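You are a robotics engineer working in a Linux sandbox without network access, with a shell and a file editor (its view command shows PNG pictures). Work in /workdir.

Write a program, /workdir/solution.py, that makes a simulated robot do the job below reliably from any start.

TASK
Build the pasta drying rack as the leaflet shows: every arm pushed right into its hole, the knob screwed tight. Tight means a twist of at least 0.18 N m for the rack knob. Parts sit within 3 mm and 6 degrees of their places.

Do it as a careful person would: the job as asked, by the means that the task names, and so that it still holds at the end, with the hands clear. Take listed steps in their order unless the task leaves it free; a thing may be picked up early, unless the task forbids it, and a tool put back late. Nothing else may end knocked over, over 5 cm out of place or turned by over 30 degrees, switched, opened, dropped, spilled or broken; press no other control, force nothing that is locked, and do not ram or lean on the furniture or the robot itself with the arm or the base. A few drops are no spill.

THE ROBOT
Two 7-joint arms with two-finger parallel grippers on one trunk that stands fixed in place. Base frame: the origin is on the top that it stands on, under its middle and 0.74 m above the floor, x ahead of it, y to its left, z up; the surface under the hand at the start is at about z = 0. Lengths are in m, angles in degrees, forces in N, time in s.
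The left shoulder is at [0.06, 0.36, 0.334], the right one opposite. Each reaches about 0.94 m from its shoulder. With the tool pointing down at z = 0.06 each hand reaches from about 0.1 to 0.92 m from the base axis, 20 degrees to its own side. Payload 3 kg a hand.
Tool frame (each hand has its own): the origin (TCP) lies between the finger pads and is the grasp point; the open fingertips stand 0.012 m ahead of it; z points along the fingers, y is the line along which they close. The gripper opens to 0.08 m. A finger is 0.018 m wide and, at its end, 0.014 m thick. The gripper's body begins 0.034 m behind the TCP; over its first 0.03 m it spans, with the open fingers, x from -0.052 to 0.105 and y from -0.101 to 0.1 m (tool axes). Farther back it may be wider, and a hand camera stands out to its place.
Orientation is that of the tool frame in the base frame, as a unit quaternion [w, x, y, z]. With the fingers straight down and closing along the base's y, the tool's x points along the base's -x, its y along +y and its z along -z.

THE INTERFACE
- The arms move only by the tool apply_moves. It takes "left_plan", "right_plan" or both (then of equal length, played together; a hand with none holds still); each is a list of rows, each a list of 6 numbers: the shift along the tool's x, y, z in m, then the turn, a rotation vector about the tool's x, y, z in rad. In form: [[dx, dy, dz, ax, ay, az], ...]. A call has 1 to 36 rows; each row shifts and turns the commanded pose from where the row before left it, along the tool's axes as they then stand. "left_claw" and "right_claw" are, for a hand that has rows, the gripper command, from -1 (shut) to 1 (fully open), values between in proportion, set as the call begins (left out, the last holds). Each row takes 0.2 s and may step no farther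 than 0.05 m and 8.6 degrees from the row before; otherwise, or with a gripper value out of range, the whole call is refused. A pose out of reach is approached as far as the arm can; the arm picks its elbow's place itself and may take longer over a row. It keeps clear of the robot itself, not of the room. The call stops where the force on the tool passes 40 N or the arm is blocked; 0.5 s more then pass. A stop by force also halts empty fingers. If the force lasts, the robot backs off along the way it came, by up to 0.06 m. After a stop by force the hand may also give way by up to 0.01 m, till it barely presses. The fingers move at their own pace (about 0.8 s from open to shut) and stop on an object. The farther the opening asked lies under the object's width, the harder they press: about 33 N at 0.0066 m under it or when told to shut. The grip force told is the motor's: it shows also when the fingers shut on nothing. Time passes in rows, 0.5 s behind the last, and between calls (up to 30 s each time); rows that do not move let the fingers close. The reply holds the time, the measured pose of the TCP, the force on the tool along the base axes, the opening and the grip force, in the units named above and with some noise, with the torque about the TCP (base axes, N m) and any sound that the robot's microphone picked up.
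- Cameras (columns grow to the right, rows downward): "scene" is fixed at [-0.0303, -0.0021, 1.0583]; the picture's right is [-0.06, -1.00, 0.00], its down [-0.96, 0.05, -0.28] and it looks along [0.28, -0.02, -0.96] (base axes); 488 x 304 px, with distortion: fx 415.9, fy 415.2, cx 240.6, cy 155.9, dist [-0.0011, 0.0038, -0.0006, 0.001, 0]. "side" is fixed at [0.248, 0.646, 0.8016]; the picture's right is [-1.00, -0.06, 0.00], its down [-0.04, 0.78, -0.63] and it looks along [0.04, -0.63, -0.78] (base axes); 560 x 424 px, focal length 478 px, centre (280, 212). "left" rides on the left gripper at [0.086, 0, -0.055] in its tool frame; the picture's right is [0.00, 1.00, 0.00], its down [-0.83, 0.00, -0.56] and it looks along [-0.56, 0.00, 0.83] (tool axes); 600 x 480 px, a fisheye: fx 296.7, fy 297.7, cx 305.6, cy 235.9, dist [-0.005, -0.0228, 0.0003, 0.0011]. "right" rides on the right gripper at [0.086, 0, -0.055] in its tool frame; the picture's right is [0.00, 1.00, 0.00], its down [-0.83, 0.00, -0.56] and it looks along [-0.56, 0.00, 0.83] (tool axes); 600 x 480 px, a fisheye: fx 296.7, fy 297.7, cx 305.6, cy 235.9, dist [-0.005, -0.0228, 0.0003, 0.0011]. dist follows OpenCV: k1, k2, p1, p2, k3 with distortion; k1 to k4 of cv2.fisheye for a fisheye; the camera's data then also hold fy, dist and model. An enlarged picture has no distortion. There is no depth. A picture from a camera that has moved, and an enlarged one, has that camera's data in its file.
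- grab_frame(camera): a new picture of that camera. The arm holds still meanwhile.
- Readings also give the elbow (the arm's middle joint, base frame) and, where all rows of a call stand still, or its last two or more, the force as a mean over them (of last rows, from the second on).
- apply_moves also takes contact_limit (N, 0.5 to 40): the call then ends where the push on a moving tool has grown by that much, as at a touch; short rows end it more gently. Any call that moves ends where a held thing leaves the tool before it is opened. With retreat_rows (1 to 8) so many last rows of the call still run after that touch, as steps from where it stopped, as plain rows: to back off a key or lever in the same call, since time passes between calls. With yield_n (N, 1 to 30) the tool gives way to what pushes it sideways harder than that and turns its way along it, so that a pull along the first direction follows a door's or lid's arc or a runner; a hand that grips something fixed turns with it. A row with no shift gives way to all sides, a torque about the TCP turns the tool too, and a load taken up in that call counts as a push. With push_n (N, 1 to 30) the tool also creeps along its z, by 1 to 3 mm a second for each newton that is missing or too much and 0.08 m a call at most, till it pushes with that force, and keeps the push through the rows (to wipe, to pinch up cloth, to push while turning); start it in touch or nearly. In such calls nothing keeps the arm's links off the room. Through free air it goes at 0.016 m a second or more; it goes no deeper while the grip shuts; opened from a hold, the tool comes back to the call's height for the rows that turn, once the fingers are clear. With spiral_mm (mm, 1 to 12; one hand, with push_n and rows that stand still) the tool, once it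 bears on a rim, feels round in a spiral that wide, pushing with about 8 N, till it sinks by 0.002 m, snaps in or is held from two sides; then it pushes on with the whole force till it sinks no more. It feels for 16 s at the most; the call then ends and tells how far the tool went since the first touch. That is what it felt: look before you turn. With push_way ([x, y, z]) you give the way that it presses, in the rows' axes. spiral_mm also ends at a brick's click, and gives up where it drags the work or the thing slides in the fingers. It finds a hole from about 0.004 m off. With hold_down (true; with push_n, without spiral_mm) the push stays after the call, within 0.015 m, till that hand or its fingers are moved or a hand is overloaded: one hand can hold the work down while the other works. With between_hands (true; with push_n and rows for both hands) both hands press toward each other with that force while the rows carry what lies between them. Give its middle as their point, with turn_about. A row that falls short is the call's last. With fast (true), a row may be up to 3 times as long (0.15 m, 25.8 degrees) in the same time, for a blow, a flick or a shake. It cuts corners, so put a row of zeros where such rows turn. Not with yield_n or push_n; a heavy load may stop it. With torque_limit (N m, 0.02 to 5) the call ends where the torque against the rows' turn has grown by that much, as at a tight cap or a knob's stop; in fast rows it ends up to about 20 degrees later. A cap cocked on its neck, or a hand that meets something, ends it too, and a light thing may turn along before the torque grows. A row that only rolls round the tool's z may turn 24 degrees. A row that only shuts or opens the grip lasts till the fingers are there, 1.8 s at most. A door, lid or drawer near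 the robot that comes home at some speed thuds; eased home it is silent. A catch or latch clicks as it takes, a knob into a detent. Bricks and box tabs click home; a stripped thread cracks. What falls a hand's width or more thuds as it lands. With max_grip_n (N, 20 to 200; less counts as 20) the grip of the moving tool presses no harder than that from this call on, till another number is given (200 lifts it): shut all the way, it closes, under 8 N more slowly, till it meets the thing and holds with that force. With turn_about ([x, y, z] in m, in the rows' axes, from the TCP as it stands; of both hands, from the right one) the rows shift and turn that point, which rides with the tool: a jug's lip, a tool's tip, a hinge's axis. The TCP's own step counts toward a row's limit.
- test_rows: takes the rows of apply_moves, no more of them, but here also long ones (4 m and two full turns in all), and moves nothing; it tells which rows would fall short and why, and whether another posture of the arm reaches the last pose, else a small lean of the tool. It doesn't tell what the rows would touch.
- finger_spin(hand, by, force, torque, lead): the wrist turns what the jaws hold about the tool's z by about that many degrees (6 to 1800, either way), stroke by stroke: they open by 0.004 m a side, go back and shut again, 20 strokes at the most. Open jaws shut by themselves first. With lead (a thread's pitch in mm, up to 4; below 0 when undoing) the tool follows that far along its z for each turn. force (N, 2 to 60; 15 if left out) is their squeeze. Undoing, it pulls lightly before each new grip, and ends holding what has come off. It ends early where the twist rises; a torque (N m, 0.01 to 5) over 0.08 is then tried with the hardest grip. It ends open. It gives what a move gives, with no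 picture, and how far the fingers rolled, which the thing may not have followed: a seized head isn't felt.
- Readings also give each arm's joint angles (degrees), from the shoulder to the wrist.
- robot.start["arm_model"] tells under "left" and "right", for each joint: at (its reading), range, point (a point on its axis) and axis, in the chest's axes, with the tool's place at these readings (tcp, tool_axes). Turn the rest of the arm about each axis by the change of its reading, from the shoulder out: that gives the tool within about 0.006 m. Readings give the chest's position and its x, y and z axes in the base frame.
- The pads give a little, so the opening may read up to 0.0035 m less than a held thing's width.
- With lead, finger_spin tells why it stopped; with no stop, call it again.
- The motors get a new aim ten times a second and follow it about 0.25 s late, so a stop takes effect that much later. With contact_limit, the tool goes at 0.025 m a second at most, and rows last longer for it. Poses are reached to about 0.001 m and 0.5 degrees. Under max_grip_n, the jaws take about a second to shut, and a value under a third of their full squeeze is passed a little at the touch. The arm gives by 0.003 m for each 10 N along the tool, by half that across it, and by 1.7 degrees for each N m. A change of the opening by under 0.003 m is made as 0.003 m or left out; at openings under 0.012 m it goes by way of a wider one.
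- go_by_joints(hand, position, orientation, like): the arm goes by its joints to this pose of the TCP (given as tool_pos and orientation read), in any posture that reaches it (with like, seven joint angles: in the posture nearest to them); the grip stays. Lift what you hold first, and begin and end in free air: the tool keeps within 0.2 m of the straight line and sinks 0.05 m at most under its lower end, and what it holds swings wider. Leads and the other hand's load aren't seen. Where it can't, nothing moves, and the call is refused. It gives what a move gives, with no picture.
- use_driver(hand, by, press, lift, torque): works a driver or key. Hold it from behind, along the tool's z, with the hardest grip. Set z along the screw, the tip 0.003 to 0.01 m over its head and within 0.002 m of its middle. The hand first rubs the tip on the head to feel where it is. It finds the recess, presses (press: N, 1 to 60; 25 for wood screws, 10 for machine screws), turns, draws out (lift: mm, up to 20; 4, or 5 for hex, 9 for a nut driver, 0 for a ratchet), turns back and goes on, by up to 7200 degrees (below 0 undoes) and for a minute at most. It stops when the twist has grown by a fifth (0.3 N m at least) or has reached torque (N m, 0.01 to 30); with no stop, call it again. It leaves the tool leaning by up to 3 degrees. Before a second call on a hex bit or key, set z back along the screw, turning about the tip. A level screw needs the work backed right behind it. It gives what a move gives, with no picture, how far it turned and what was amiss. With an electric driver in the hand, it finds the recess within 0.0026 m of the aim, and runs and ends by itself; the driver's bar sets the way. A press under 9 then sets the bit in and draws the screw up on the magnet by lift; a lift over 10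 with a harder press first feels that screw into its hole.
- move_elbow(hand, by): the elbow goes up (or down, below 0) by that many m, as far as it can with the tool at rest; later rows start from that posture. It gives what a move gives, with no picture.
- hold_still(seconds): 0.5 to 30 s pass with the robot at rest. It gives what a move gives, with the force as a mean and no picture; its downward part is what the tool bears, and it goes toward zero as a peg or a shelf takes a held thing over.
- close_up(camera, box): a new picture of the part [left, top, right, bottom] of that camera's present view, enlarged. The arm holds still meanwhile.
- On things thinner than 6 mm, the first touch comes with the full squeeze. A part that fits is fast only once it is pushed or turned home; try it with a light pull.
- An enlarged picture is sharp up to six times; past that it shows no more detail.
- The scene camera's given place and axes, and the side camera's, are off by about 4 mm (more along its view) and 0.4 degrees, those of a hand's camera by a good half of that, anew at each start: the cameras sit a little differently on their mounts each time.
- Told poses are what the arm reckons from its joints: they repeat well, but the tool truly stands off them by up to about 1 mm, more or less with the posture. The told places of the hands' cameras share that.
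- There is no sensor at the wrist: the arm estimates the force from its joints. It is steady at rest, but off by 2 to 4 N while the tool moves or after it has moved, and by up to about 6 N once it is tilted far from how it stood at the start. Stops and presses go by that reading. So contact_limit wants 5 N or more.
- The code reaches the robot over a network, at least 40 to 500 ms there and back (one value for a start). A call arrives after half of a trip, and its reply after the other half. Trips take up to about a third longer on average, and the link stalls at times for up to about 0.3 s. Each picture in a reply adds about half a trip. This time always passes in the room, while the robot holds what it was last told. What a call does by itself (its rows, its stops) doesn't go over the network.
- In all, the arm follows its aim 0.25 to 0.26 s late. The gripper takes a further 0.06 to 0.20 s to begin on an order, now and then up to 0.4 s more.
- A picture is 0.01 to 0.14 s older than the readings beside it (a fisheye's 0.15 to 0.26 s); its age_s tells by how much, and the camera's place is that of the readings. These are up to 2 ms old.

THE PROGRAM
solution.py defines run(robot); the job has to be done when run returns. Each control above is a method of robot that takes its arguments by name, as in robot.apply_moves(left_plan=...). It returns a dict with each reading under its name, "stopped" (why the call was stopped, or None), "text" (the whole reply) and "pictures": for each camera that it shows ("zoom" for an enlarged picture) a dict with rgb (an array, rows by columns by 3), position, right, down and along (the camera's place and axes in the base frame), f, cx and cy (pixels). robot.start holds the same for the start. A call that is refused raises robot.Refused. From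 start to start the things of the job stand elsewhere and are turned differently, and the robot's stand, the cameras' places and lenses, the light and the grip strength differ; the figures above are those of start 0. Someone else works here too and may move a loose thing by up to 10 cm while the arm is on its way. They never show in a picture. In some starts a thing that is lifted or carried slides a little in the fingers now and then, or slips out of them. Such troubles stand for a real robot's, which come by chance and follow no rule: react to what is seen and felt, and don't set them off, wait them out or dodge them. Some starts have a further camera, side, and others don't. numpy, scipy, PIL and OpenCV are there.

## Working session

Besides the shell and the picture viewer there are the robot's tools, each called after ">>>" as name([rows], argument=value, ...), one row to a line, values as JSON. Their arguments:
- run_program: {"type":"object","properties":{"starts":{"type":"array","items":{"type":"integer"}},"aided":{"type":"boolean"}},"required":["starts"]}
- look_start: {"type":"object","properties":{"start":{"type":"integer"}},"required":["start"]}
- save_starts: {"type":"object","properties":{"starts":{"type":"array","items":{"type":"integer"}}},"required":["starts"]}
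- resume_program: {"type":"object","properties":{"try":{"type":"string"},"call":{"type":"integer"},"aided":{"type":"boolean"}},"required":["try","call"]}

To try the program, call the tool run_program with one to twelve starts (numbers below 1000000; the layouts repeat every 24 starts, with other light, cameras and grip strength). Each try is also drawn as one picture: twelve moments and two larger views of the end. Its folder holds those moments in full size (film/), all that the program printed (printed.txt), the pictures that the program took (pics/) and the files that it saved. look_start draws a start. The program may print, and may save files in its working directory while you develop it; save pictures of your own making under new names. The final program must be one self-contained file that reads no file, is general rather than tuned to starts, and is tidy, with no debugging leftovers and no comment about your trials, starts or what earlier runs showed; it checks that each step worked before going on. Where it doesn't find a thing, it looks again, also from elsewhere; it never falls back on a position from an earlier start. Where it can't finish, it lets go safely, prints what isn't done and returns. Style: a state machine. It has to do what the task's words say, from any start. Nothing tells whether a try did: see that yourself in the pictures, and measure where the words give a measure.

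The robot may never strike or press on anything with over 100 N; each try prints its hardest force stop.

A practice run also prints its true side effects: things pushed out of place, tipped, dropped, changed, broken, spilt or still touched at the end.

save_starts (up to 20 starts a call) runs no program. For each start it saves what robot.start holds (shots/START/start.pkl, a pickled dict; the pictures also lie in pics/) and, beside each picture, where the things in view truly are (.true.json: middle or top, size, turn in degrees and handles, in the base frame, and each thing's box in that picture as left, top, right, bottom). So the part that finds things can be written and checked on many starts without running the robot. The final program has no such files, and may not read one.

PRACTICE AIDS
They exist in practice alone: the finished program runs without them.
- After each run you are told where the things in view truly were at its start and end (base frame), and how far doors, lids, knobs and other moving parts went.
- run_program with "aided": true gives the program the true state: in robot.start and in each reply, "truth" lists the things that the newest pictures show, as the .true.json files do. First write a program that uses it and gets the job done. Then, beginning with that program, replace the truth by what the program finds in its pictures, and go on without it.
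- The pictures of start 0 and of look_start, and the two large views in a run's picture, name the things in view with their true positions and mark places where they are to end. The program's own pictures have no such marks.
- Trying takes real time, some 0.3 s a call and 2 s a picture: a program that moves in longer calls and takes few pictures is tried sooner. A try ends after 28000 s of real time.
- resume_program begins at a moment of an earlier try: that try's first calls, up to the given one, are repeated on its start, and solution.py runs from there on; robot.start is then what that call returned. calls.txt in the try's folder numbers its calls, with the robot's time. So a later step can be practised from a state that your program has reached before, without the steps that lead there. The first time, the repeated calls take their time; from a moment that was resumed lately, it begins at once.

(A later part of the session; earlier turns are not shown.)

>>> run_program(starts=[24,26,27,28,29,30,31,32,33,34,35,36])

```text
start 24: the program ran to its end; ended at 1376 s after 738 calls; force stops 0; side effects: none; picture: runs/040_start24/film.png
truly, at the start (base frame, m): pasta rack stand middle [0.226, -0.043, 0.141], turned 176.0 degrees; green rack hub middle [0.029, 0.1, 0.013], turned -106.0 degrees; rack arm middle [0.34, 0.34, 0.024], turned 0.0 degrees; rack arm middle [0.334, -0.232, 0.024], turned 1.0 degrees; rack arm middle [0.34, 0.3, 0.024], turned 0.0 degrees; rack arm middle [0.334, -0.272, 0.024], turned 1.0 degrees; rack spacer middle [0.214, -0.2, 0.019], turned -124.0 degrees; white rack hub middle [0.198, 0.33, 0.021], turned -60.0 degrees; rack arm middle [0.34, 0.26, 0.024], turned 0.0 degrees; rack arm middle [0.335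, -0.312, 0.024], turned 1.0 degrees; rack arm middle [0.34, 0.22, 0.024], turned 0.0 degrees; rack arm middle [0.335, -0.352, 0.024], turned 1.0 degrees; rack spacer middle [0.303, -0.169, 0.011], turned 6.0 degrees; red rack hub middle [0.198, 0.24, 0.021], turned -30.0 degrees; rack arm middle [0.34, 0.18, 0.024], turned 0.0 degrees; rack arm middle [0.336, -0.392, 0.024], turned 1.0 degrees
truly, at the end (base frame, m): pasta rack stand middle [0.227, -0.043, 0.141], turned 176.0 degrees; green rack hub middle [0.227, -0.043, 0.163], turned 85.0 degrees; rack arm middle [0.157, 0.008, 0.256], turned -37.0 degrees; rack arm middle [0.217, -0.129, 0.16], turned 83.0 degrees; rack arm middle [0.276, 0.029, 0.256], turned -124.0 degrees; rack arm middle [0.314, -0.048, 0.16], turned 177.0 degrees; rack spacer middle [0.227, -0.043, 0.235], turned -22.0 degrees; white rack hub middle [0.227, -0.042, 0.211], turned 28.0 degrees; rack arm middle [0.266, -0.12, 0.208], turned -64.0 degrees; rack arm middle [0.306, -0.004, 0.208], turned 26.0 degrees; rack arm middle [0.183, 0.034, 0.208], turned 120.0 degrees; rack arm middle [0.149, -0.082, 0.208], turned -154.0 degrees; rack spacer middle [0.227, -0.043, 0.187], turned 3.0 degrees; red rack hub middle [0.227, -0.043, 0.259], turned -125.0 degrees; rack arm middle [0.14, -0.036, 0.16], turned 176.0 degrees; rack arm middle [0.179, -0.116, 0.256], turned 57.0 degrees
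Not done: an arm is not right in (out of reach).

start 26: the program ran to its end; ended at 1011 s after 682 calls; force stops 0; side effects: none; picture: runs/040_start26/film.png
truly, at the start (base frame, m): pasta rack stand middle [0.341, -0.159, 0.141], turned -168.0 degrees; green rack hub middle [0.199, 0.028, 0.02], turned 75.0 degrees; rack arm middle [0.39, 0.24, 0.024], turned 0.0 degrees; rack arm middle [0.371, -0.322, 0.024], turned 5.0 degrees; rack arm middle [0.39, 0.2, 0.024], turned 0.0 degrees; rack arm middle [0.375, -0.361, 0.024], turned 5.0 degrees; rack spacer middle [0.236, -0.383, 0.019], turned 145.0 degrees; white rack hub middle [0.241, 0.242, 0.021], turned 91.0 degrees; rack arm middle [0.39, 0.16, 0.024], turned 0.0 degrees; rack arm middle [0.378, -0.401, 0.024], turned 5.0 degrees; rack arm middle [0.39, 0.12, 0.024], turned 0.0 degrees; rack arm middle [0.382, -0.441, 0.024], turned 5.0 degrees; rack spacer middle [0.266, -0.457, 0.019], turned 149.0 degrees; red rack hub middle [0.054, 0.179, 0.013], turned 120.0 degrees; rack arm middle [0.39, 0.08, 0.024], turned 0.0 degrees; rack arm middle [0.386, -0.481, 0.024], turned 5.0 degrees
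truly, at the end (base frame, m): pasta rack stand middle [0.353, -0.177, 0.141], turned -168.0 degrees; green rack hub middle [0.353, -0.178, 0.163], turned 12.0 degrees; rack arm middle [0.38, -0.095, 0.256], turned 72.0 degrees; rack arm middle [0.268, -0.196, 0.159], turned 12.0 degrees; rack arm middle [0.436, -0.204, 0.256], turned 162.0 degrees; rack arm middle [0.371, -0.263, 0.159], turned 102.0 degrees; rack spacer middle [0.353, -0.177, 0.187], turned 159.0 degrees; white rack hub middle [0.353, -0.177, 0.211], turned 42.0 degrees; rack arm middle [0.289, -0.235, 0.207], turned 42.0 degrees; rack arm middle [0.271, -0.152, 0.256], turned -17.0 degrees; rack arm middle [0.411, -0.242, 0.207], turned -48.0 degrees; rack arm middle [0.418, -0.119, 0.207], turned 42.0 degrees; rack spacer middle [0.353, -0.177, 0.235], turned -169.0 degrees; red rack hub middle [0.354, -0.178, 0.259], turned 162.0 degrees; rack arm middle [0.335, -0.093, 0.16], turned -78.0 degrees; rack arm middle [0.295, -0.112, 0.207], turned -48.0 degrees
Not done: the knob is not tight (no free path).

start 27: the program ran to its end; ended at 272 s after 145 calls; force stops 0; side effects: none; picture: runs/040_start27/film.png
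truly, at the start (base frame, m): pasta rack stand middle [0.349, 0.072, 0.141], turned 91.0 degrees; green rack hub middle [0.251, 0.297, 0.021], turned 8.0 degrees; rack arm middle [0.39, 0.44, 0.024], turned 0.0 degrees; rack arm middle [0.39, -0.125, 0.024], turned 0.0 degrees; rack arm middle [0.39, 0.4, 0.024], turned 0.0 degrees; rack arm middle [0.39, -0.165, 0.024], turned 0.0 degrees; rack spacer middle [0.429, -0.076, 0.015], turned 62.0 degrees; white rack hub middle [0.192, 0.404, 0.019], turned -143.0 degrees; rack arm middle [0.39, 0.36, 0.024], turned 0.0 degrees; rack arm middle [0.39, -0.205, 0.024], turned 0.0 degrees; rack arm middle [0.39, 0.32, 0.024], turned 0.0 degrees; rack arm middle [0.39, -0.245, 0.024], turned 0.0 degrees; rack spacer middle [0.243, -0.163, 0.019], turned 146.0 degrees; red rack hub middle [0.055, 0.214, 0.013], turned 158.0 degrees; rack arm middle [0.39, 0.28, 0.024], turned 0.0 degrees; rack arm middle [0.39, -0.285, 0.024], turned 0.0 degrees
truly, at the end (base frame, m): pasta rack stand middle [0.349, 0.072, 0.141], turned 91.0 degrees; green rack hub middle [0.251, 0.297, 0.021], turned 8.0 degrees; rack arm middle [0.39, 0.44, 0.024], turned 0.0 degrees; rack arm middle [0.39, -0.125, 0.024], turned 0.0 degrees; rack arm middle [0.39, 0.4, 0.024], turned 0.0 degrees; rack arm middle [0.39, -0.165, 0.024], turned 0.0 degrees; rack spacer middle [0.511, -0.363, 0.011], turned 3.0 degrees; white rack hub middle [0.192, 0.404, 0.019], turned -143.0 degrees; rack arm middle [0.39, 0.36, 0.024], turned 0.0 degrees; rack arm middle [0.39, -0.205, 0.024], turned 0.0 degrees; rack arm middle [0.39, 0.32, 0.024], turned 0.0 degrees; rack arm middle [0.39, -0.245, 0.024], turned 0.0 degrees; rack spacer middle [0.243, -0.163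, 0.019], turned 146.0 degrees; red rack hub middle [0.055, 0.214, 0.013], turned 158.0 degrees; rack arm middle [0.39, 0.28, 0.024], turned 0.0 degrees; rack arm middle [0.39, -0.285, 0.024], turned 0.0 degrees
Not done: 1 x green hub not fitted; 2 x spacer not fitted; 1 x white hub not fitted; 1 x red hub not fitted; 1 x knob not fitted; 12 x arm not fitted; the knob is not tight (the hand met something at the white hub).

start 28: the program ran to its end; ended at 1226 s after 705 calls; force stops 0; side effects: none; picture: runs/040_start28/film.png
truly, at the start (base frame, m): pasta rack stand middle [0.294, -0.133, 0.141], turned -167.0 degrees; green rack hub middle [0.225, 0.026, 0.021], turned 159.0 degrees; rack arm middle [0.39, 0.24, 0.024], turned 0.0 degrees; rack arm middle [0.39, -0.325, 0.024], turned 0.0 degrees; rack arm middle [0.39, 0.2, 0.024], turned 0.0 degrees; rack arm middle [0.39, -0.365, 0.024], turned 0.0 degrees; rack spacer middle [0.348, -0.283, 0.017], turned -74.0 degrees; white rack hub middle [0.084, 0.212, 0.013], turned 151.0 degrees; rack arm middle [0.39, 0.16, 0.024], turned 0.0 degrees; rack arm middle [0.39, -0.405, 0.024], turned 0.0 degrees; rack arm middle [0.39, 0.12, 0.024], turned 0.0 degrees; rack arm middle [0.39, -0.445, 0.024], turned 0.0 degrees; rack spacer middle [0.284, -0.269, 0.011], turned -2.0 degrees; red rack hub middle [0.106, 0.108, 0.013], turned -64.0 degrees; rack arm middle [0.39, 0.08, 0.024], turned 0.0 degrees; rack arm middle [0.39, -0.485, 0.024], turned 0.0 degrees
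truly, at the end (base frame, m): pasta rack stand middle [0.335, -0.108, 0.141], turned -167.0 degrees; green rack hub middle [0.336, -0.108, 0.163], turned 105.0 degrees; rack arm middle [0.272, -0.166, 0.208], turned 43.0 degrees; rack arm middle [0.36, -0.025, 0.256], turned -106.0 degrees; rack arm middle [0.4, -0.048, 0.208], turned 43.0 degrees; rack arm middle [0.311, -0.191, 0.256], turned 73.0 degrees; rack spacer middle [0.335, -0.108, 0.235], turned 45.0 degrees; white rack hub middle [0.336, -0.107, 0.211], turned -137.0 degrees; rack arm middle [0.42, -0.088, 0.16], turned -167.0 degrees; rack arm middle [0.396, -0.17, 0.208], turned -46.0 degrees; rack arm middle [0.313, -0.024, 0.16], turned 105.0 degrees; rack arm middle [0.276, -0.044, 0.208], turned 133.0 degrees; rack spacer middle [0.336, -0.108, 0.187], turned 10.0 degrees; red rack hub middle [0.336, -0.108, 0.259], turned -107.0 degrees; rack arm middle [0.358, -0.192, 0.16], turned 105.0 degrees; rack arm middle [0.419, -0.133, 0.256], turned 163.0 degrees
The rack is built.

start 29: the program ran to its end; ended at 1295 s after 684 calls; force stops 0; side effects: none; picture: runs/040_start29/film.png
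truly, at the start (base frame, m): pasta rack stand middle [0.334, -0.051, 0.141], turned -120.0 degrees; green rack hub middle [0.057, 0.129, 0.013], turned -69.0 degrees; rack arm middle [0.39, 0.34, 0.024], turned 0.0 degrees; rack arm middle [0.368, -0.223, 0.024], turned 3.0 degrees; rack arm middle [0.39, 0.3, 0.024], turned 0.0 degrees; rack arm middle [0.37, -0.263, 0.024], turned 3.0 degrees; rack spacer middle [0.216, -0.231, 0.019], turned 72.0 degrees; white rack hub middle [0.248, 0.33, 0.021], turned -60.0 degrees; rack arm middle [0.39, 0.26, 0.024], turned 0.0 degrees; rack arm middle [0.373, -0.303, 0.024], turned 3.0 degrees; rack arm middle [0.39, 0.22, 0.024], turned 0.0 degrees; rack arm middle [0.375, -0.343, 0.024], turned 3.0 degrees; rack spacer middle [0.262, -0.35, 0.019], turned 154.0 degrees; red rack hub middle [0.245, 0.203, 0.021], turned 88.0 degrees; rack arm middle [0.39, 0.18, 0.024], turned 0.0 degrees; rack arm middle [0.378, -0.383, 0.024], turned 3.0 degrees
truly, at the end (base frame, m): pasta rack stand middle [0.335, -0.051, 0.141], turned -120.0 degrees; green rack hub middle [0.334, -0.051, 0.163], turned 150.0 degrees; rack arm middle [0.291, 0.024, 0.256], turned 120.0 degrees; rack arm middle [0.41, -0.094, 0.16], turned -30.0 degrees; rack arm middle [0.26, -0.095, 0.256], turned 31.0 degrees; rack arm middle [0.292, -0.127, 0.16], turned -120.0 degrees; rack spacer middle [0.334, -0.051, 0.235], turned 42.0 degrees; white rack hub middle [0.334, -0.051, 0.211], turned -90.0 degrees; rack arm middle [0.421, -0.05, 0.208], turned -179.0 degrees; rack arm middle [0.334, 0.036, 0.208], turned -90.0 degrees; rack arm middle [0.334, -0.137, 0.208], turned 90.0 degrees; rack arm middle [0.247, -0.05, 0.208], turned 0.0 degrees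; rack spacer middle [0.335, -0.05, 0.187], turned 139.0 degrees; red rack hub middle [0.335, -0.051, 0.259], turned 30.0 degrees; rack arm middle [0.378, 0.024, 0.16], turned -120.0 degrees; rack arm middle [0.379, -0.126, 0.256], turned 120.0 degrees
The rack is built.

start 30: the program ran to its end; ended at 1264 s after 680 calls; force stops 0; side effects: none; picture: runs/040_start30/film.png
truly, at the start (base frame, m): pasta rack stand middle [0.348, -0.131, 0.141], turned -156.0 degrees; green rack hub middle [0.197, 0.039, 0.02], turned -170.0 degrees; rack arm middle [0.391, 0.238, 0.024], turned -1.0 degrees; rack arm middle [0.381, -0.34, 0.024], turned 5.0 degrees; rack arm middle [0.39, 0.198, 0.024], turned -1.0 degrees; rack arm middle [0.384, -0.38, 0.024], turned 5.0 degrees; rack spacer middle [0.317, -0.302, 0.017], turned -162.0 degrees; white rack hub middle [0.151, 0.221, 0.013], turned -77.0 degrees; rack arm middle [0.39, 0.158, 0.024], turned -1.0 degrees; rack arm middle [0.387, -0.419, 0.024], turned 5.0 degrees; rack arm middle [0.389, 0.118, 0.024], turned -1.0 degrees; rack arm middle [0.391, -0.459, 0.024], turned 5.0 degrees; rack spacer middle [0.215, -0.308, 0.016], turned -174.0 degrees; red rack hub middle [0.252, 0.246, 0.021], turned -18.0 degrees; rack arm middle [0.389, 0.078, 0.024], turned -1.0 degrees; rack arm middle [0.394, -0.499, 0.024], turned 5.0 degrees
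truly, at the end (base frame, m): pasta rack stand middle [0.348, -0.131, 0.141], turned -156.0 degrees; green rack hub middle [0.348, -0.131, 0.163], turned 114.0 degrees; rack arm middle [0.434, -0.141, 0.256], turned 173.0 degrees; rack arm middle [0.383, -0.211, 0.16], turned 114.0 degrees; rack arm middle [0.296, -0.2, 0.208], turned 53.0 degrees; rack arm middle [0.427, -0.097, 0.16], turned -157.0 degrees; rack spacer middle [0.348, -0.132, 0.235], turned -136.0 degrees; white rack hub middle [0.348, -0.131, 0.211], turned -36.0 degrees; rack arm middle [0.401, -0.061, 0.208], turned 53.0 degrees; rack arm middle [0.279, -0.079, 0.208], turned 143.0 degrees; rack arm middle [0.418, -0.183, 0.208], turned -37.0 degrees; rack arm middle [0.338, -0.218, 0.256], turned 84.0 degrees; rack spacer middle [0.348, -0.131, 0.187], turned -148.0 degrees; red rack hub middle [0.348, -0.131, 0.259], turned -97.0 degrees; rack arm middle [0.313, -0.052, 0.16], turned 113.0 degrees; rack arm middle [0.262, -0.121, 0.256], turned -7.0 degrees
The rack is built.

start 31: the program ran to its end; ended at 1289 s after 778 calls; force stops 0; side effects: none; picture: runs/040_start31/film.png
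truly, at the start (base frame, m): pasta rack stand middle [0.243, -0.109, 0.141], turned 178.0 degrees; green rack hub middle [0.252, 0.058, 0.021], turned -93.0 degrees; rack arm middle [0.405, 0.24, 0.024], turned -3.0 degrees; rack arm middle [0.368, -0.33, 0.024], turned -1.0 degrees; rack arm middle [0.402, 0.2, 0.024], turned -3.0 degrees; rack arm middle [0.368, -0.37, 0.024], turned -1.0 degrees; rack spacer middle [0.404, -0.29, 0.017], turned -80.0 degrees; white rack hub middle [0.241, 0.19, 0.021], turned 115.0 degrees; rack arm middle [0.4, 0.16, 0.024], turned -3.0 degrees; rack arm middle [0.367, -0.41, 0.024], turned -1.0 degrees; rack arm middle [0.398, 0.12, 0.024], turned -3.0 degrees; rack arm middle [0.366, -0.45, 0.024], turned -1.0 degrees; rack spacer middle [0.288, -0.262, 0.011], turned 152.0 degrees; red rack hub middle [0.113, 0.053, 0.013], turned 112.0 degrees; rack arm middle [0.396, 0.08, 0.024], turned -3.0 degrees; rack arm middle [0.365, -0.49, 0.024], turned -1.0 degrees
truly, at the end (base frame, m): pasta rack stand middle [0.273, -0.097, 0.141], turned 178.0 degrees; green rack hub middle [0.273, -0.097, 0.163], turned -92.0 degrees; rack arm middle [0.226, -0.17, 0.256], turned 57.0 degrees; rack arm middle [0.186, -0.095, 0.159], turned 178.0 degrees; rack arm middle [0.315, -0.173, 0.208], turned 119.0 degrees; rack arm middle [0.229, -0.022, 0.208], turned 121.0 degrees; rack spacer middle [0.273, -0.097, 0.187], turned -173.0 degrees; white rack hub middle [0.273, -0.097, 0.211], turned 118.0 degrees; rack arm middle [0.349, -0.055, 0.208], turned -151.0 degrees; rack arm middle [0.196, -0.137, 0.208], turned 28.0 degrees; rack arm middle [0.27, -0.184, 0.16], turned 88.0 degrees; rack arm middle [0.346, -0.144, 0.256],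 turned -32.0 degrees; rack spacer middle [0.272, -0.098, 0.235], turned 75.0 degrees; red rack hub middle [0.273, -0.097, 0.259], turned 57.0 degrees; rack arm middle [0.277, -0.01, 0.16], turned 88.0 degrees; rack arm middle [0.2, -0.05, 0.256], turned 147.0 degrees
The rack is built.

start 32: the program ran to its end; ended at 1239 s after 760 calls; force stops 0; side effects: none; picture: runs/040_start32/film.png
truly, at the start (base frame, m): pasta rack stand middle [0.267, -0.135, 0.141], turned -113.0 degrees; green rack hub middle [0.149, 0.058, 0.02], turned 0.0 degrees; rack arm middle [0.34, 0.24, 0.024], turned 0.0 degrees; rack arm middle [0.331, -0.33, 0.024], turned 2.0 degrees; rack arm middle [0.34, 0.2, 0.024], turned 0.0 degrees; rack arm middle [0.333, -0.37, 0.024], turned 2.0 degrees; rack spacer middle [0.189, -0.434, 0.019], turned -121.0 degrees; white rack hub middle [0.198, 0.23, 0.021], turned -60.0 degrees; rack arm middle [0.34, 0.16, 0.024], turned 0.0 degrees; rack arm middle [0.334, -0.41, 0.024], turned 2.0 degrees; rack arm middle [0.34, 0.12, 0.024], turned 0.0 degrees; rack arm middle [0.336, -0.45, 0.024], turned 2.0 degrees; rack spacer middle [0.252, -0.291, 0.017], turned 8.0 degrees; red rack hub middle [0.198, 0.14, 0.021], turned -30.0 degrees; rack arm middle [0.34, 0.08, 0.024], turned 0.0 degrees; rack arm middle [0.337, -0.49, 0.024], turned 2.0 degrees
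truly, at the end (base frame, m): pasta rack stand middle [0.288, -0.113, 0.141], turned -113.0 degrees; green rack hub middle [0.288, -0.114, 0.163], turned -23.0 degrees; rack arm middle [0.201, -0.124, 0.208], turned 7.0 degrees; rack arm middle [0.254, -0.194, 0.16], turned -113.0 degrees; rack arm middle [0.374, -0.101, 0.208], turned -172.0 degrees; rack arm middle [0.276, -0.027, 0.208], turned 97.0 degrees; rack spacer middle [0.288, -0.113, 0.187], turned 52.0 degrees; white rack hub middle [0.287, -0.113, 0.211], turned -83.0 degrees; rack arm middle [0.208, -0.08, 0.16], turned -23.0 degrees; rack arm middle [0.34, -0.182, 0.256], turned 127.0 degrees; rack arm middle [0.219, -0.166, 0.256], turned 37.0 degrees; rack arm middle [0.299, -0.199, 0.208], turned 97.0 degrees; rack spacer middle [0.288, -0.113, 0.235], turned 66.0 degrees; red rack hub middle [0.288, -0.113, 0.259], turned -53.0 degrees; rack arm middle [0.323, -0.034, 0.16], turned 65.0 degrees; rack arm middle [0.358, -0.06, 0.256], turned -142.0 degrees
The rack is built.

start 33: the program ran to its end; ended at 1083 s after 658 calls; force stops 0; side effects: none; picture: runs/040_start33/film.png
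truly, at the start (base frame, m): pasta rack stand middle [0.338, -0.044, 0.141], turned -92.0 degrees; green rack hub middle [0.243, 0.258, 0.021], turned 10.0 degrees; rack arm middle [0.39, 0.34, 0.024], turned 0.0 degrees; rack arm middle [0.389, -0.229, 0.024], turned 0.0 degrees; rack arm middle [0.39, 0.3, 0.024], turned 0.0 degrees; rack arm middle [0.39, -0.269, 0.024], turned 0.0 degrees; rack spacer middle [0.29, -0.167, 0.011], turned 12.0 degrees; white rack hub middle [0.131, 0.183, 0.013], turned -67.0 degrees; rack arm middle [0.39, 0.26, 0.024], turned 0.0 degrees; rack arm middle [0.39, -0.309, 0.024], turned 0.0 degrees; rack arm middle [0.39, 0.22, 0.024], turned 0.0 degrees; rack arm middle [0.39, -0.349, 0.024], turned 0.0 degrees; rack spacer middle [0.226, -0.314, 0.019], turned -70.0 degrees; red rack hub middle [0.244, 0.356, 0.021], turned 105.0 degrees; rack arm middle [0.39, 0.18, 0.024], turned 0.0 degrees; rack arm middle [0.39, -0.389, 0.024], turned 0.0 degrees
truly, at the end (base frame, m): pasta rack stand middle [0.338, -0.044, 0.141], turned -92.0 degrees; green rack hub middle [0.338, -0.044, 0.163], turned -2.0 degrees; rack arm middle [0.385, 0.029, 0.256], turned 57.0 degrees; rack arm middle [0.335, -0.131, 0.16], turned 88.0 degrees; rack arm middle [0.292, -0.118, 0.256], turned -122.0 degrees; rack arm middle [0.425, -0.047, 0.16], turned 178.0 degrees; rack spacer middle [0.338, -0.044, 0.235], turned 26.0 degrees; white rack hub middle [0.338, -0.044, 0.211], turned -62.0 degrees; rack arm middle [0.416, -0.004, 0.208], turned -153.0 degrees; rack arm middle [0.262, -0.085, 0.208], turned 28.0 degrees; rack arm middle [0.379, -0.121, 0.208], turned 118.0 degrees; rack arm middle [0.297, 0.032, 0.208], turned -62.0 degrees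; rack spacer middle [0.338, -0.044, 0.187], turned -32.0 degrees; red rack hub middle [0.339, -0.044, 0.259], turned 148.0 degrees; rack arm middle [0.251, -0.041, 0.16], turned 178.0 degrees; rack arm middle [0.412, -0.09, 0.256], turned 148.0 degrees
The rack is built.

start 34: the program ran to its end; ended at 1145 s after 681 calls; force stops 0; side effects: none; picture: runs/040_start34/film.png
truly, at the start (base frame, m): pasta rack stand middle [0.254, -0.003, 0.141], turned -93.0 degrees; green rack hub middle [0.253, 0.191, 0.021], turned 71.0 degrees; rack arm middle [0.4, 0.344, 0.024], turned 0.0 degrees; rack arm middle [0.391, -0.229, 0.024], turned 0.0 degrees; rack arm middle [0.4, 0.304, 0.024], turned 0.0 degrees; rack arm middle [0.391, -0.269, 0.024], turned 0.0 degrees; rack spacer middle [0.233, -0.165, 0.011], turned 43.0 degrees; white rack hub middle [0.101, 0.151, 0.013], turned -93.0 degrees; rack arm middle [0.4, 0.264, 0.024], turned 0.0 degrees; rack arm middle [0.391, -0.309, 0.024], turned 0.0 degrees; rack arm middle [0.401, 0.224, 0.024], turned 0.0 degrees; rack arm middle [0.391, -0.349, 0.024], turned 0.0 degrees; rack spacer middle [0.251, -0.33, 0.019], turned -90.0 degrees; red rack hub middle [0.226, 0.304, 0.021], turned 56.0 degrees; rack arm middle [0.401, 0.184, 0.024], turned 0.0 degrees; rack arm middle [0.392, -0.389, 0.024], turned 0.0 degrees
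truly, at the end (base frame, m): pasta rack stand middle [0.255, -0.003, 0.141], turned -93.0 degrees; green rack hub middle [0.255, -0.003, 0.163], turned 87.0 degrees; rack arm middle [0.181, 0.043, 0.256], turned -33.0 degrees; rack arm middle [0.342, -0.008, 0.16], turned 177.0 degrees; rack arm middle [0.215, 0.074, 0.208], turned -63.0 degrees; rack arm middle [0.178, -0.043, 0.208], turned 27.0 degrees; rack spacer middle [0.255, -0.004, 0.235], turned 55.0 degrees; white rack hub middle [0.255, -0.004, 0.211], turned -63.0 degrees; rack arm middle [0.293, -0.082, 0.208], turned 116.0 degrees; rack arm middle [0.333, 0.035, 0.208], turned 26.0 degrees; rack arm middle [0.251, -0.09, 0.16], turned -93.0 degrees; rack arm middle [0.207, -0.076, 0.256], turned 57.0 degrees; rack spacer middle [0.255, -0.003, 0.187], turned -93.0 degrees; red rack hub middle [0.254, -0.004, 0.259], turned 57.0 degrees; rack arm middle [0.168, 0.003, 0.16], turned 176.0 degrees; rack arm middle [0.327, -0.052, 0.256], turned 147.0 degrees
The rack is built.

start 35: the program ran to its end; ended at 1153 s after 706 calls; force stops 0; side effects: none; picture: runs/040_start35/film.png
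truly, at the start (base frame, m): pasta rack stand middle [0.243, -0.102, 0.141], turned 152.0 degrees; green rack hub middle [0.113, 0.114, 0.013], turned 22.0 degrees; rack arm middle [0.39, 0.29, 0.024], turned 0.0 degrees; rack arm middle [0.39, -0.275, 0.024], turned 0.0 degrees; rack arm middle [0.39, 0.25, 0.024], turned 0.0 degrees; rack arm middle [0.39, -0.315, 0.024], turned 0.0 degrees; rack spacer middle [0.216, -0.299, 0.019], turned 122.0 degrees; white rack hub middle [0.248, 0.28, 0.021], turned -60.0 degrees; rack arm middle [0.39, 0.21, 0.024], turned 0.0 degrees; rack arm middle [0.39, -0.355, 0.024], turned 0.0 degrees; rack arm middle [0.39, 0.17, 0.024], turned 0.0 degrees; rack arm middle [0.39, -0.395, 0.024], turned 0.0 degrees; rack spacer middle [0.414, -0.214, 0.011], turned -124.0 degrees; red rack hub middle [0.221, 0.19, 0.021], turned -82.0 degrees; rack arm middle [0.39, 0.13, 0.024], turned 0.0 degrees; rack arm middle [0.39, -0.435, 0.024], turned 0.0 degrees
truly, at the end (base frame, m): pasta rack stand middle [0.287, -0.127, 0.141], turned 152.0 degrees; green rack hub middle [0.288, -0.128, 0.163], turned -118.0 degrees; rack arm middle [0.241, -0.054, 0.256], turned 122.0 degrees; rack arm middle [0.364, -0.168, 0.16], turned -28.0 degrees; rack arm middle [0.333, -0.201, 0.256], turned 121.0 degrees; rack arm middle [0.246, -0.204, 0.16], turned 62.0 degrees; rack spacer middle [0.288, -0.127, 0.235], turned 124.0 degrees; white rack hub middle [0.288, -0.127, 0.211], turned -88.0 degrees; rack arm middle [0.291, -0.214, 0.208], turned 92.0 degrees; rack arm middle [0.211, -0.087, 0.16], turned 152.0 degrees; rack arm middle [0.201, -0.129, 0.208], turned 1.0 degrees; rack arm middle [0.286, -0.04, 0.208], turned 91.0 degrees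; rack spacer middle [0.288, -0.127, 0.187], turned -132.0 degrees; red rack hub middle [0.287, -0.127, 0.259], turned -148.0 degrees; rack arm middle [0.375, -0.123, 0.208], turned -178.0 degrees; rack arm middle [0.213, -0.173, 0.256], turned 31.0 degrees
The rack is built.

start 36: the program ran to its end; ended at 1211 s after 676 calls; force stops 0; side effects: none; picture: runs/040_start36/film.png
truly, at the start (base frame, m): pasta rack stand middle [0.293, -0.048, 0.141], turned -93.0 degrees; green rack hub middle [0.143, 0.197, 0.013], turned -53.0 degrees; rack arm middle [0.39, 0.34, 0.024], turned 0.0 degrees; rack arm middle [0.407, -0.238, 0.024], turned -3.0 degrees; rack arm middle [0.39, 0.3, 0.024], turned 0.0 degrees; rack arm middle [0.405, -0.278, 0.024], turned -3.0 degrees; rack spacer middle [0.24, -0.341, 0.019], turned -170.0 degrees; white rack hub middle [0.248, 0.33, 0.021], turned -60.0 degrees; rack arm middle [0.39, 0.26, 0.024], turned 0.0 degrees; rack arm middle [0.403, -0.318, 0.024], turned -3.0 degrees; rack arm middle [0.39, 0.22, 0.024], turned 0.0 degrees; rack arm middle [0.401, -0.358, 0.024], turned -3.0 degrees; rack spacer middle [0.253, -0.172, 0.011], turned 105.0 degrees; red rack hub middle [0.045, 0.126, 0.013], turned 30.0 degrees; rack arm middle [0.39, 0.18, 0.024], turned 0.0 degrees; rack arm middle [0.398, -0.398, 0.024], turned -3.0 degrees
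truly, at the end (base frame, m): pasta rack stand middle [0.293, -0.047, 0.141], turned -93.0 degrees; green rack hub middle [0.293, -0.047, 0.163], turned -2.0 degrees; rack arm middle [0.219, -0.001, 0.256], turned 147.0 degrees; rack arm middle [0.29, -0.134, 0.159], turned 88.0 degrees; rack arm middle [0.246, -0.121, 0.256], turned 57.0 degrees; rack arm middle [0.207, -0.044, 0.159], turned -3.0 degrees; rack spacer middle [0.293, -0.047, 0.187], turned -173.0 degrees; white rack hub middle [0.293, -0.047, 0.211], turned -63.0 degrees; rack arm middle [0.332, -0.125, 0.208], turned 117.0 degrees; rack arm middle [0.252, 0.03, 0.208], turned -63.0 degrees; rack arm middle [0.215, -0.087, 0.208], turned 27.0 degrees; rack arm middle [0.369, -0.007, 0.208], turned 28.0 degrees; rack spacer middle [0.292, -0.047, 0.235], turned 117.0 degrees; red rack hub middle [0.293, -0.048, 0.259], turned -33.0 degrees; rack arm middle [0.297, 0.039, 0.16], turned 88.0 degrees; rack arm middle [0.366, -0.095, 0.256], turned 147.0 degrees
The rack is built.
```

```bash
cd /workdir; cat > dev/sb.sh <<'P'
#!/bin/bash
# sb.sh <run number>: the troubles of each try
for d in /workdir/runs/$1_start*; do echo "== $(basename $d) $(tail -1 $d/log.txt | cut -c1-14)"; grep -E 'SETBACK|REFUSED|PROUD|SOUND|enter False|grope|STOP (go_by|apply_moves (?!contact))' $d/log.txt | cut -c7-${2:-150}; done
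P
chmod +x dev/sb.sh; dev/sb.sh 040; grep -h STOP runs/040_*/log.txt | cut -c20-70 | sed 's/^[0-9]* //; s/[0-9.]\+/N/g' | sort | uniq -c | sort -rn | head
```

```text
== 040_start24  2441 1375.9 c
  84.1 c53 REFUSED go_by_joints it found no way there; nothing moved
 297.5 c154 SETBACK pick the hand met something at the knob
 988.6 c583   enter False F [-5.9, 3.0, 1.2]
1333.2 c708   arm (2, 1) True PROUD
1354.4 c726   arm (2, 1) True PROUD
1354.4 c726 SETBACK push out of reach
1358.8 c730   arm (2, 1) True PROUD
1358.8 c730 SETBACK push out of reach
1369.9 c735   arm (2, 1) True PROUD
1369.9 c735 SETBACK push out of reach
== 040_start26  1941 1011.2 c
 213.4 c123 SOUND heard: thud
 582.0 c373   enter False F [4.7, 4.4, 0.1]
 910.0 c620 REFUSED go_by_joints it found no way there; nothing moved
 917.3 c624 REFUSED go_by_joints it found no way there; nothing moved
 921.4 c628 REFUSED go_by_joints it found no way there; nothing moved
 926.3 c634 SETBACK screw the arm fell short
 926.3 c634 REFUSED go_by_joints it found no way there; nothing moved
 931.8 c638 REFUSED go_by_joints it found no way there; nothing moved
 935.5 c642 REFUSED go_by_joints it found no way there; nothing moved
 940.4 c648 SETBACK screw the arm fell short
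 940.4 c648 REFUSED go_by_joints it found no way there; nothing moved
 945.7 c652 REFUSED go_by_joints it found no way there; nothing moved
 951.0 c658 SETBACK set_down the arm fell short
 951.0 c658 REFUSED go_by_joints it found no way there; nothing moved
1011.2 c673 SETBACK tighten no free path
1011.2 c673 SETBACK tighten no free path
1011.2 c673 SETBACK tighten no free path
1011.2 c673 SETBACK tighten no free path
1011.2 c673 SETBACK tighten no free path
== 040_start27   461  271.4 c
 175.0 c93 SETBACK pick the hand met something at the white hub
 205.9 c109 SETBACK pick the hand met something at the white hub
 230.1 c122 SETBACK pick the hand met something at the white hub
 248.0 c132 SETBACK pick the hand met something at the white hub
 266.0 c142 SETBACK pick the hand met something at the white hub
== 040_start28  2398 1225.7 c
 493.4 c299   grope True [334.8, -108.6, 265.4] [-3.0, 1.1, 1.8]
 748.2 c473   grope True [335.7, -107.2, 259.1] [-0.5, 2.6, 1.5]
 811.3 c519   enter False F [0.5, -5.3, 3.4]
 818.7 c524   enter False F [0.7, -6.0, 2.2]
 930.3 c605 SETBACK pick the fingers missed the arm
== 040_start29  2312 1294.9 c
 236.1 c129   grope True [333.9, -50.4, 286.8] [-1.3, -1.6, -1.0]
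 519.4 c290 REFUSED go_by_joints it found no way there; nothing moved
 636.4 c361 REFUSED go_by_joints it found no way there; nothing moved
== 040_start30  2291 1264.4 c
 278.7 c156   grope True [347.5, -130.4, 285.5] [-0.4, -3.2, -1.1]
 337.4 c193   arm (0, 2) True PROUD
 514.5 c302   grope True [347.9, -131.3, 287.7] [2.1, -0.7, 1.2]
 521.3 c305   grope True [347.8, -131.3, 261.2] [3.3, -0.8, 1.5]
 771.4 c464   grope True [348.8, -130.7, 287.0] [-1.0, -1.4, 1.4]
 782.0 c470 REFUSED go_by_joints it found no way there; nothing moved
== 040_start31  2406 1288.7 c
 220.4 c138 SOUND heard: thud
 389.9 c260 SETBACK pick the spacer is not where it was
 622.9 c415 SETBACK insert the arm fell short
 627.9 c420 SETBACK insert the arm fell short
 680.1 c451   enter False F [-7.1, -6.2, 0.7]
 687.1 c456   enter False F [-9.0, -6.7, 1.5]
 693.9 c461   enter False F [-7.7, -6.0, 0.4]
 695.3 c462 SETBACK insert the arm doesn't find its hole
 708.7 c473   enter False F [-7.2, -4.8, 1.3]
 716.6 c479   enter False F [-7.8, -5.0, 0.9]
 783.4 c527 SETBACK pick the red hub slipped out
1016.3 c689   enter False F [-1.5, -5.3, 0.7]
1024.3 c695   enter False F [-2.4, -6.4, 1.7]
== 040_start32  2422 1239.2 c
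 241.0 c155 SOUND heard: thud
 314.4 c212   arm (0, 1) True PROUD
 364.0 c243   enter False F [-3.2, -8.8, 0.8]
 483.4 c328 SETBACK pick the fingers missed the white hub
 734.2 c506 REFUSED go_by_joints it found no way there; nothing moved
 802.3 c555   enter False F [2.9, -6.0, 0.5]
== 040_start33  2027 1082.7 c
== 040_start34  2118 1144.6 c
 222.0 c127 SETBACK pick the green hub is not where it was
 686.9 c463   grope True [254.9, -3.5, 285.9] [-1.5, -0.4, -0.5]
== 040_start35  2175 1152.5 c
 200.3 c126 SETBACK pick the knob is not where it was
 276.8 c173 SOUND heard: thud
 699.5 c481   grope True [287.4, -127.4, 287.4] [2.2, -0.5, 0.3]
 778.5 c541   arm (4, 3) True PROUD
1140.0 c699 REFUSED go_by_joints it found no way there; nothing moved
== 040_start36  2244 1211.2 c
 231.0 c124 SETBACK pick the fingers missed the green hub
 782.2 c485   grope True [293.7, -46.0, 288.3] [0.2, -0.4, -0.4]
     27 TOP apply_moves stopped in row N (right hand): the 
     20 TOP finger_spin the twist at the wrist rose to the 
     15 TOP apply_moves stopped in row N (left hand): the f
      7 OP apply_moves stopped in row N (left hand): the fo
      4 OP apply_moves stopped in row N (right hand): the f
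      1 TOP apply_moves stopped in row N (right hand): the
      1 TOP apply_moves stopped in row N (left hand): the grep: warning: ? at start of expression
grep: warning: ? at start of expression
grep: warning: ? at start of expression
grep: warning: ? at start of expression
grep: warning: ? at start of expression
grep: warning: ? at start of expression
grep: warning: ? at start of expression
grep: warning: ? at start of expression
grep: warning: ? at start of expression
grep: warning: ? at start of expression
grep: warning: ? at start of expression
grep: warning: ? at start of expression
```

```bash
cd /workdir && sed -i "s/|STOP (go_by|apply_moves (?!contact))/|STOP go_by/" dev/sb.sh; sed -n '/c85 /,/c123 /p' runs/040_start27/log.txt | cut -c7-200; grep -E '^(8[6-9]|9[0-4]) ' runs/040_start27/moves.txt | cut -c1-330; ls runs/040_start27/*.jpg | tail -12
```

```text
 159.8 c85 SET_DOWN -> CHOOSE 
 159.8 c85 CHOOSE -> PICK white hub [192.3, 404.1, 19.6] right SET_DOWN None score -0.28 q[40.0, 62.0, 41.0, 83.0, 8.0, 37.0, 82.0]
 170.5 c89   at right -0.28 [231.7, 376.3, 85.0] dq 2.0
 170.5 c90   fit pick q0.96 s1.00 p[192.7, 404.7, 18.9] d[0.3, 0.5, -0.8] [0.3, -1.3, 0.0] yaw0.0 
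 174.1 c92   feel left 15.2 F [0.6, -2.7, 2.7] off [0.3, 0.2, -15.2]
 175.0 c93   feel left 15.2 F [0.6, -2.7, 2.7] off [0.4, 0.2, -15.2]
 175.0 c93 SETBACK pick the hand met something at the white hub
 176.5 c94 RECOVER -> CHOOSE 
 176.5 c94 CHOOSE -> SEARCH 
 187.2 c99   at left 0.50 [242.4, 405.3, 369.7] dq 1.0
 187.2 c100 SEARCH -> CHOOSE arm(0.389,0.241,22,q1.28) arm(0.391,-0.245,21,q1.33) arm(0.390,-0.124,23,q1.32) arm(0.390,-0.204,22,q1.34) arm(0.390,-0.164,22,q1.26) arm(0.389,0.441,22,q1.39) gre(0
 187.2 c100 CHOOSE -> PICK white hub [191.7, 404.1, 19.1] right SET_DOWN None score -0.99 q[56.0, 65.0, 21.0, 60.0, 24.0, 63.0, 68.0]
 201.6 c105   at right -0.99 [236.4, 389.1, 85.2] dq 2.0
 201.6 c106   fit pick q0.96 s1.00 p[192.6, 404.4, 18.9] d[0.8, 0.3, -0.3] [0.3, -2.0, 0.0] yaw0.0 
 205.0 c108   feel left 14.8 F [1.7, -2.4, 3.0] off [0.7, 0.0, -14.8]
 205.9 c109   feel left 15.0 F [1.7, -2.4, 2.9] off [0.6, 0.1, -15.0]
 205.9 c109 SETBACK pick the hand met something at the white hub
 207.5 c110 RECOVER -> CHOOSE 
 207.5 c110 CHOOSE -> SEARCH 
 218.1 c115   at left 0.64 [243.0, 404.2, 370.4] dq 1.0
 218.1 c116 SEARCH -> CHOOSE arm(0.389,0.241,22,q1.28) arm(0.391,-0.245,21,q1.33) arm(0.390,-0.124,23,q1.32) arm(0.390,-0.204,22,q1.34) arm(0.390,-0.164,22,q1.26) arm(0.389,0.441,22,q1.39) gre(0
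 218.1 c116 CHOOSE -> PICK white hub [190.7, 404.2, 16.5] left SET_DOWN None score -0.59 q[-16.0, 6.0, -26.0, 164.0, 20.0, 59.0, -2.0]
 225.6 c118   at left -0.59 [216.0, 453.5, 75.4] dq 4.0
 225.6 c119   fit pick q0.91 s1.00 p[191.5, 403.1, 19.2] d[0.9, -1.2, 2.7] [-0.4, -8.4, 0.0] yaw-0.1 
 229.1 c121   feel left 15.7 F [0.6, -2.1, 0.1] off [0.4, 0.2, -15.7]
 230.1 c122   feel left 15.8 F [0.6, -2.1, 0.0] off [0.5, 0.2, -15.7]
 230.1 c122 SETBACK pick the hand met something at the white hub
 231.6 c123 RECOVER -> CHOOSE 
86 164.7 go_by r 0 [458.3, -24.4, 444.5] [0.394, -0.284, 0.873, 0.034] F [0.6, -1.9, -2.1] M [0.33, -0.04, 0.35] w 0.0462 q [16.2, -27.4, 23.4, 145.5, -10.9, 15.4, 14.8] 
87 166.9 go_by r 0 [399.5, 226.3, 289.1] [0.067, -0.084, 0.971, 0.215] F [0.4, -0.1, 0.3] M [0.06, 0.1, 0.22] w 0.0462 q [29.0, 17.4, 31.5, 114.1, -0.5, 26.4, 48.0] 
88 169.1 go_by r 0 [229.8, 375.4, 84.8] [-0.324, 0.223, 0.911, 0.126] F [1.4, -3.7, 1.5] M [0.31, 0.03, -0.13] w 0.0462 q [41.3, 61.4, 39.8, 82.6, 10.2, 37.9, 81.2] 
89 170.5 apply r 3 [231.7, 376.3, 85.0] [-0.328, 0.227, 0.908, 0.129] F [2.1, -1.0, 1.7] M [0.08, -0.01, -0.04] w 0.0744 q [41.0, 61.6, 40.1, 82.6, 10.5, 37.7, 81.1] 
91 172.1 apply r 2 [209.2, 391.1, 55.1] [-0.317, 0.219, 0.913, 0.134] F [2.1, -2.4, 1.9] M [0.01, -0.06, -0.11] w 0.0744 q [45.4, 65.5, 38.4, 79.1, 9.4, 35.0, 81.1] 
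92 174.1 apply r 8 [198.6, 399.1, 39.5] [-0.312, 0.224, 0.913, 0.135] F [0.6, -2.7, 2.7] M [0.17, -0.22, 0.08] w 0.0744 q [47.8, 67.6, 37.4, 76.8, 9.2, 33.8, 82.0] 
93 175.0 apply r 4 [198.5, 399.1, 39.5] [-0.312, 0.224, 0.913, 0.135] F [0.6, -2.7, 2.7] M [0.18, -0.22, 0.08] w 0.0744 q [47.8, 67.6, 37.4, 76.8, 9.2, 33.8, 82.0] 
94 176.5 apply r 4 [231.2, 375.7, 84.0] [-0.317, 0.219, 0.913, 0.133] F [0.6, -2.0, 1.7] M [0.14, -0.03, -0.02] w 0.0744 q [41.7, 60.9, 39.2, 83.1, 10.6, 36.8, 80.3] 
runs/040_start27/f0028_calibrate.jpg
runs/040_start27/f0032_calibrate.jpg
runs/040_start27/f0036_calibrate.jpg
runs/040_start27/f0036_square_bearing.jpg
runs/040_start27/f0038_stand.jpg
runs/040_start27/f0073_pick.jpg
runs/040_start27/f0078_grip.jpg
runs/040_start27/f0090_pick.jpg
runs/040_start27/f0106_pick.jpg
runs/040_start27/f0119_pick.jpg
runs/040_start27/f0129_pick.jpg
runs/040_start27/f0139_pick.jpg
```

```bash
cd /workdir && cat dev/show.py; ./py dev/show.py 040_start27 500 'f0090*' 'f0106*' 'f0119*' 'f0129*' 'f0139*' 'pics/100_zoom.png'; grep -E 'feel left' runs/040_start27/log.txt | cut -c7-120
```

```text
from fitvis import *
import sys,glob
d=sys.argv[1]; size=int(sys.argv[2]); ims=[];L=[]
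for a in sys.argv[3:]:
    for f in sorted(glob.glob(f'/workdir/runs/{d}/{a}')):
        im=cv2.imread(f)[...,::-1]
        parts=[im[:,k:k+600] for k in range(0,im.shape[1],600)] if f.endswith('jpg') and '/f0' in f or '/f1' in f else [im]
        ims+=parts; L+=[f.split('/')[-1][:22]]*len(parts)
sheet(ims,min(len(ims),max(1,1500//size)),size=size,labels=L)
 143.8 c75   feel left -0.2 F [0.6, -0.7, 0.2] off [-0.2, -0.5, 0.2]
 156.9 c83   feel left 7.5 F [1.5, -0.3, 0.3] off [-0.5, -0.7, -7.5]
 174.1 c92   feel left 15.2 F [0.6, -2.7, 2.7] off [0.3, 0.2, -15.2]
 175.0 c93   feel left 15.2 F [0.6, -2.7, 2.7] off [0.4, 0.2, -15.2]
 205.0 c108   feel left 14.8 F [1.7, -2.4, 3.0] off [0.7, 0.0, -14.8]
 205.9 c109   feel left 15.0 F [1.7, -2.4, 2.9] off [0.6, 0.1, -15.0]
 229.1 c121   feel left 15.7 F [0.6, -2.1, 0.1] off [0.4, 0.2, -15.7]
 230.1 c122   feel left 15.8 F [0.6, -2.1, 0.0] off [0.5, 0.2, -15.7]
 247.0 c131   feel left 9.1 F [0.7, -1.6, 0.0] off [-0.0, 0.0, -9.1]
 248.0 c132   feel left 9.3 F [0.7, -1.5, 0.0] off [-0.1, 0.0, -9.3]
 265.0 c141   feel left 17.4 F [0.4, -0.1, -0.5] off [-0.3, -0.5, -17.4]
 266.0 c142   feel left 17.5 F [0.3, -0.2, -0.4] off [-0.3, -0.5, -17.5]
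```

View /workdir/dev/v.png

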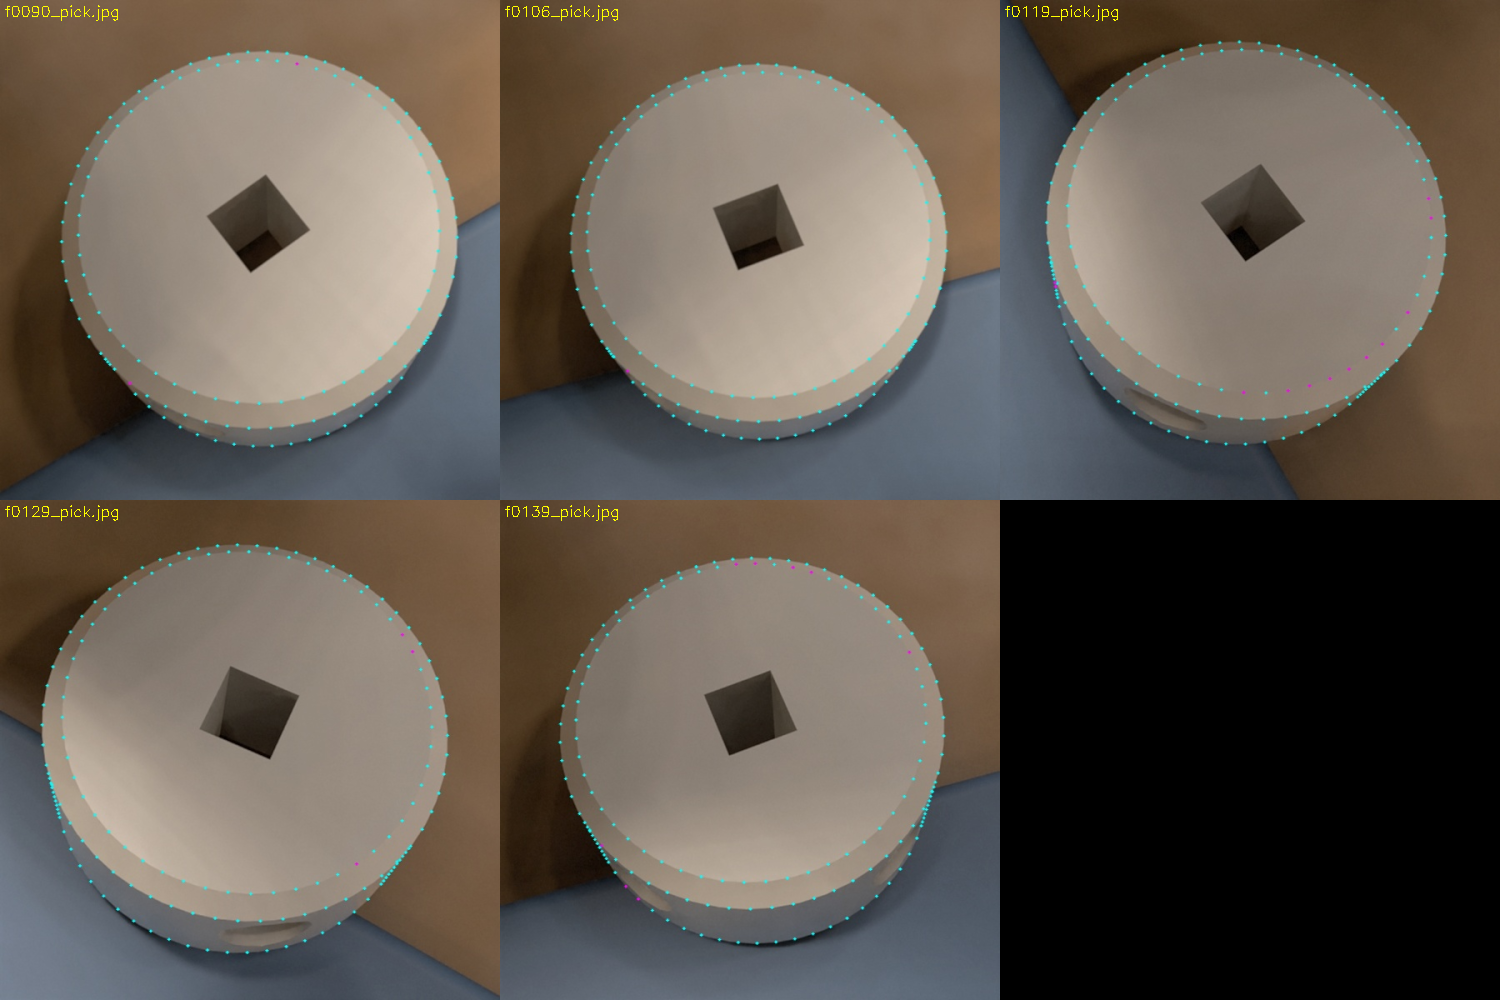

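```bash
cd /workdir && sed -n 90,100p runs/040_start27/calls.txt | cut -c1-400; grep -E '^(12[0-2]|13[0-2]|14[0-2]) ' runs/040_start27/moves.txt | cut -c1-330
```

```text
90 170.7 s close_up
91 172.1 s apply_moves
92 174.1 s apply_moves
93 175.0 s apply_moves
94 176.5 s apply_moves
95 179.9 s go_by_joints
96 182.1 s go_by_joints
97 184.4 s go_by_joints
98 185.9 s go_by_joints
99 187.2 s apply_moves
100 187.5 s close_up
120 227.2 apply l 2 [198.3, 426.3, 53.3] [-0.283, -0.429, 0.819, -0.256] F [0.7, -2.1, -0.7] M [0.23, -0.07, -0.1] w 0.074 q [-19.6, 6.3, -20.6, 170.5, 29.8, 49.2, -14.7] 
121 229.1 apply l 8 [193.1, 413.3, 39.4] [-0.284, -0.429, 0.819, -0.255] F [0.6, -2.1, 0.1] M [0.2, -0.12, -0.01] w 0.074 q [-18.8, 9.7, -18.0, 171.2, 35.6, 46.3, -18.1] 
122 230.1 apply l 4 [193.1, 413.3, 39.5] [-0.284, -0.429, 0.819, -0.255] F [0.6, -2.1, 0.0] M [0.18, -0.11, -0.02] w 0.074 q [-18.8, 9.7, -18.0, 171.2, 35.6, 46.3, -18.1] 
130 245.1 apply l 2 [207.9, 416.8, 54.6] [-0.319, -0.222, 0.912, -0.131] F [1.0, -2.1, -0.4] M [0.15, -0.01, -0.16] w 0.074 q [-14.4, 4.1, -11.0, 170.5, 10.5, 46.0, -8.3] 
131 247.0 apply l 7 [194.3, 406.7, 35.1] [-0.315, -0.221, 0.913, -0.133] F [0.7, -1.6, 0.0] M [0.22, -0.11, 0.04] w 0.074 q [-13.9, 8.4, -9.3, 172.1, 15.0, 40.0, -11.5] 
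132 248.0 apply l 2 [194.5, 406.8, 35.2] [-0.315, -0.221, 0.913, -0.133] F [0.7, -1.5, 0.0] M [0.23, -0.1, 0.04] w 0.074 q [-14.0, 8.4, -9.3, 172.1, 15.0, 40.0, -11.5] 
140 263.3 apply l 2 [210.5, 396.2, 55.0] [-0.325, 0.11, 0.937, 0.068] F [0.5, -0.9, -1.2] M [0.08, 0.05, -0.04] w 0.074 q [-20.4, 2.0, 16.4, 173.2, -21.0, 43.5, 3.1] 
141 265.0 apply l 8 [199.9, 399.4, 41.2] [-0.324, 0.111, 0.937, 0.067] F [0.4, -0.1, -0.5] M [-0.02, -0.08, 0.04] w 0.074 q [-33.3, 6.2, 25.2, 173.6, -29.0, 40.6, 8.1] 
142 266.0 apply l 4 [199.9, 399.4, 41.3] [-0.324, 0.111, 0.937, 0.067] F [0.3, -0.2, -0.4] M [-0.02, -0.08, 0.04] w 0.074 q [-33.2, 6.2, 25.2, 173.6, -29.0, 40.6, 8.0] 
```

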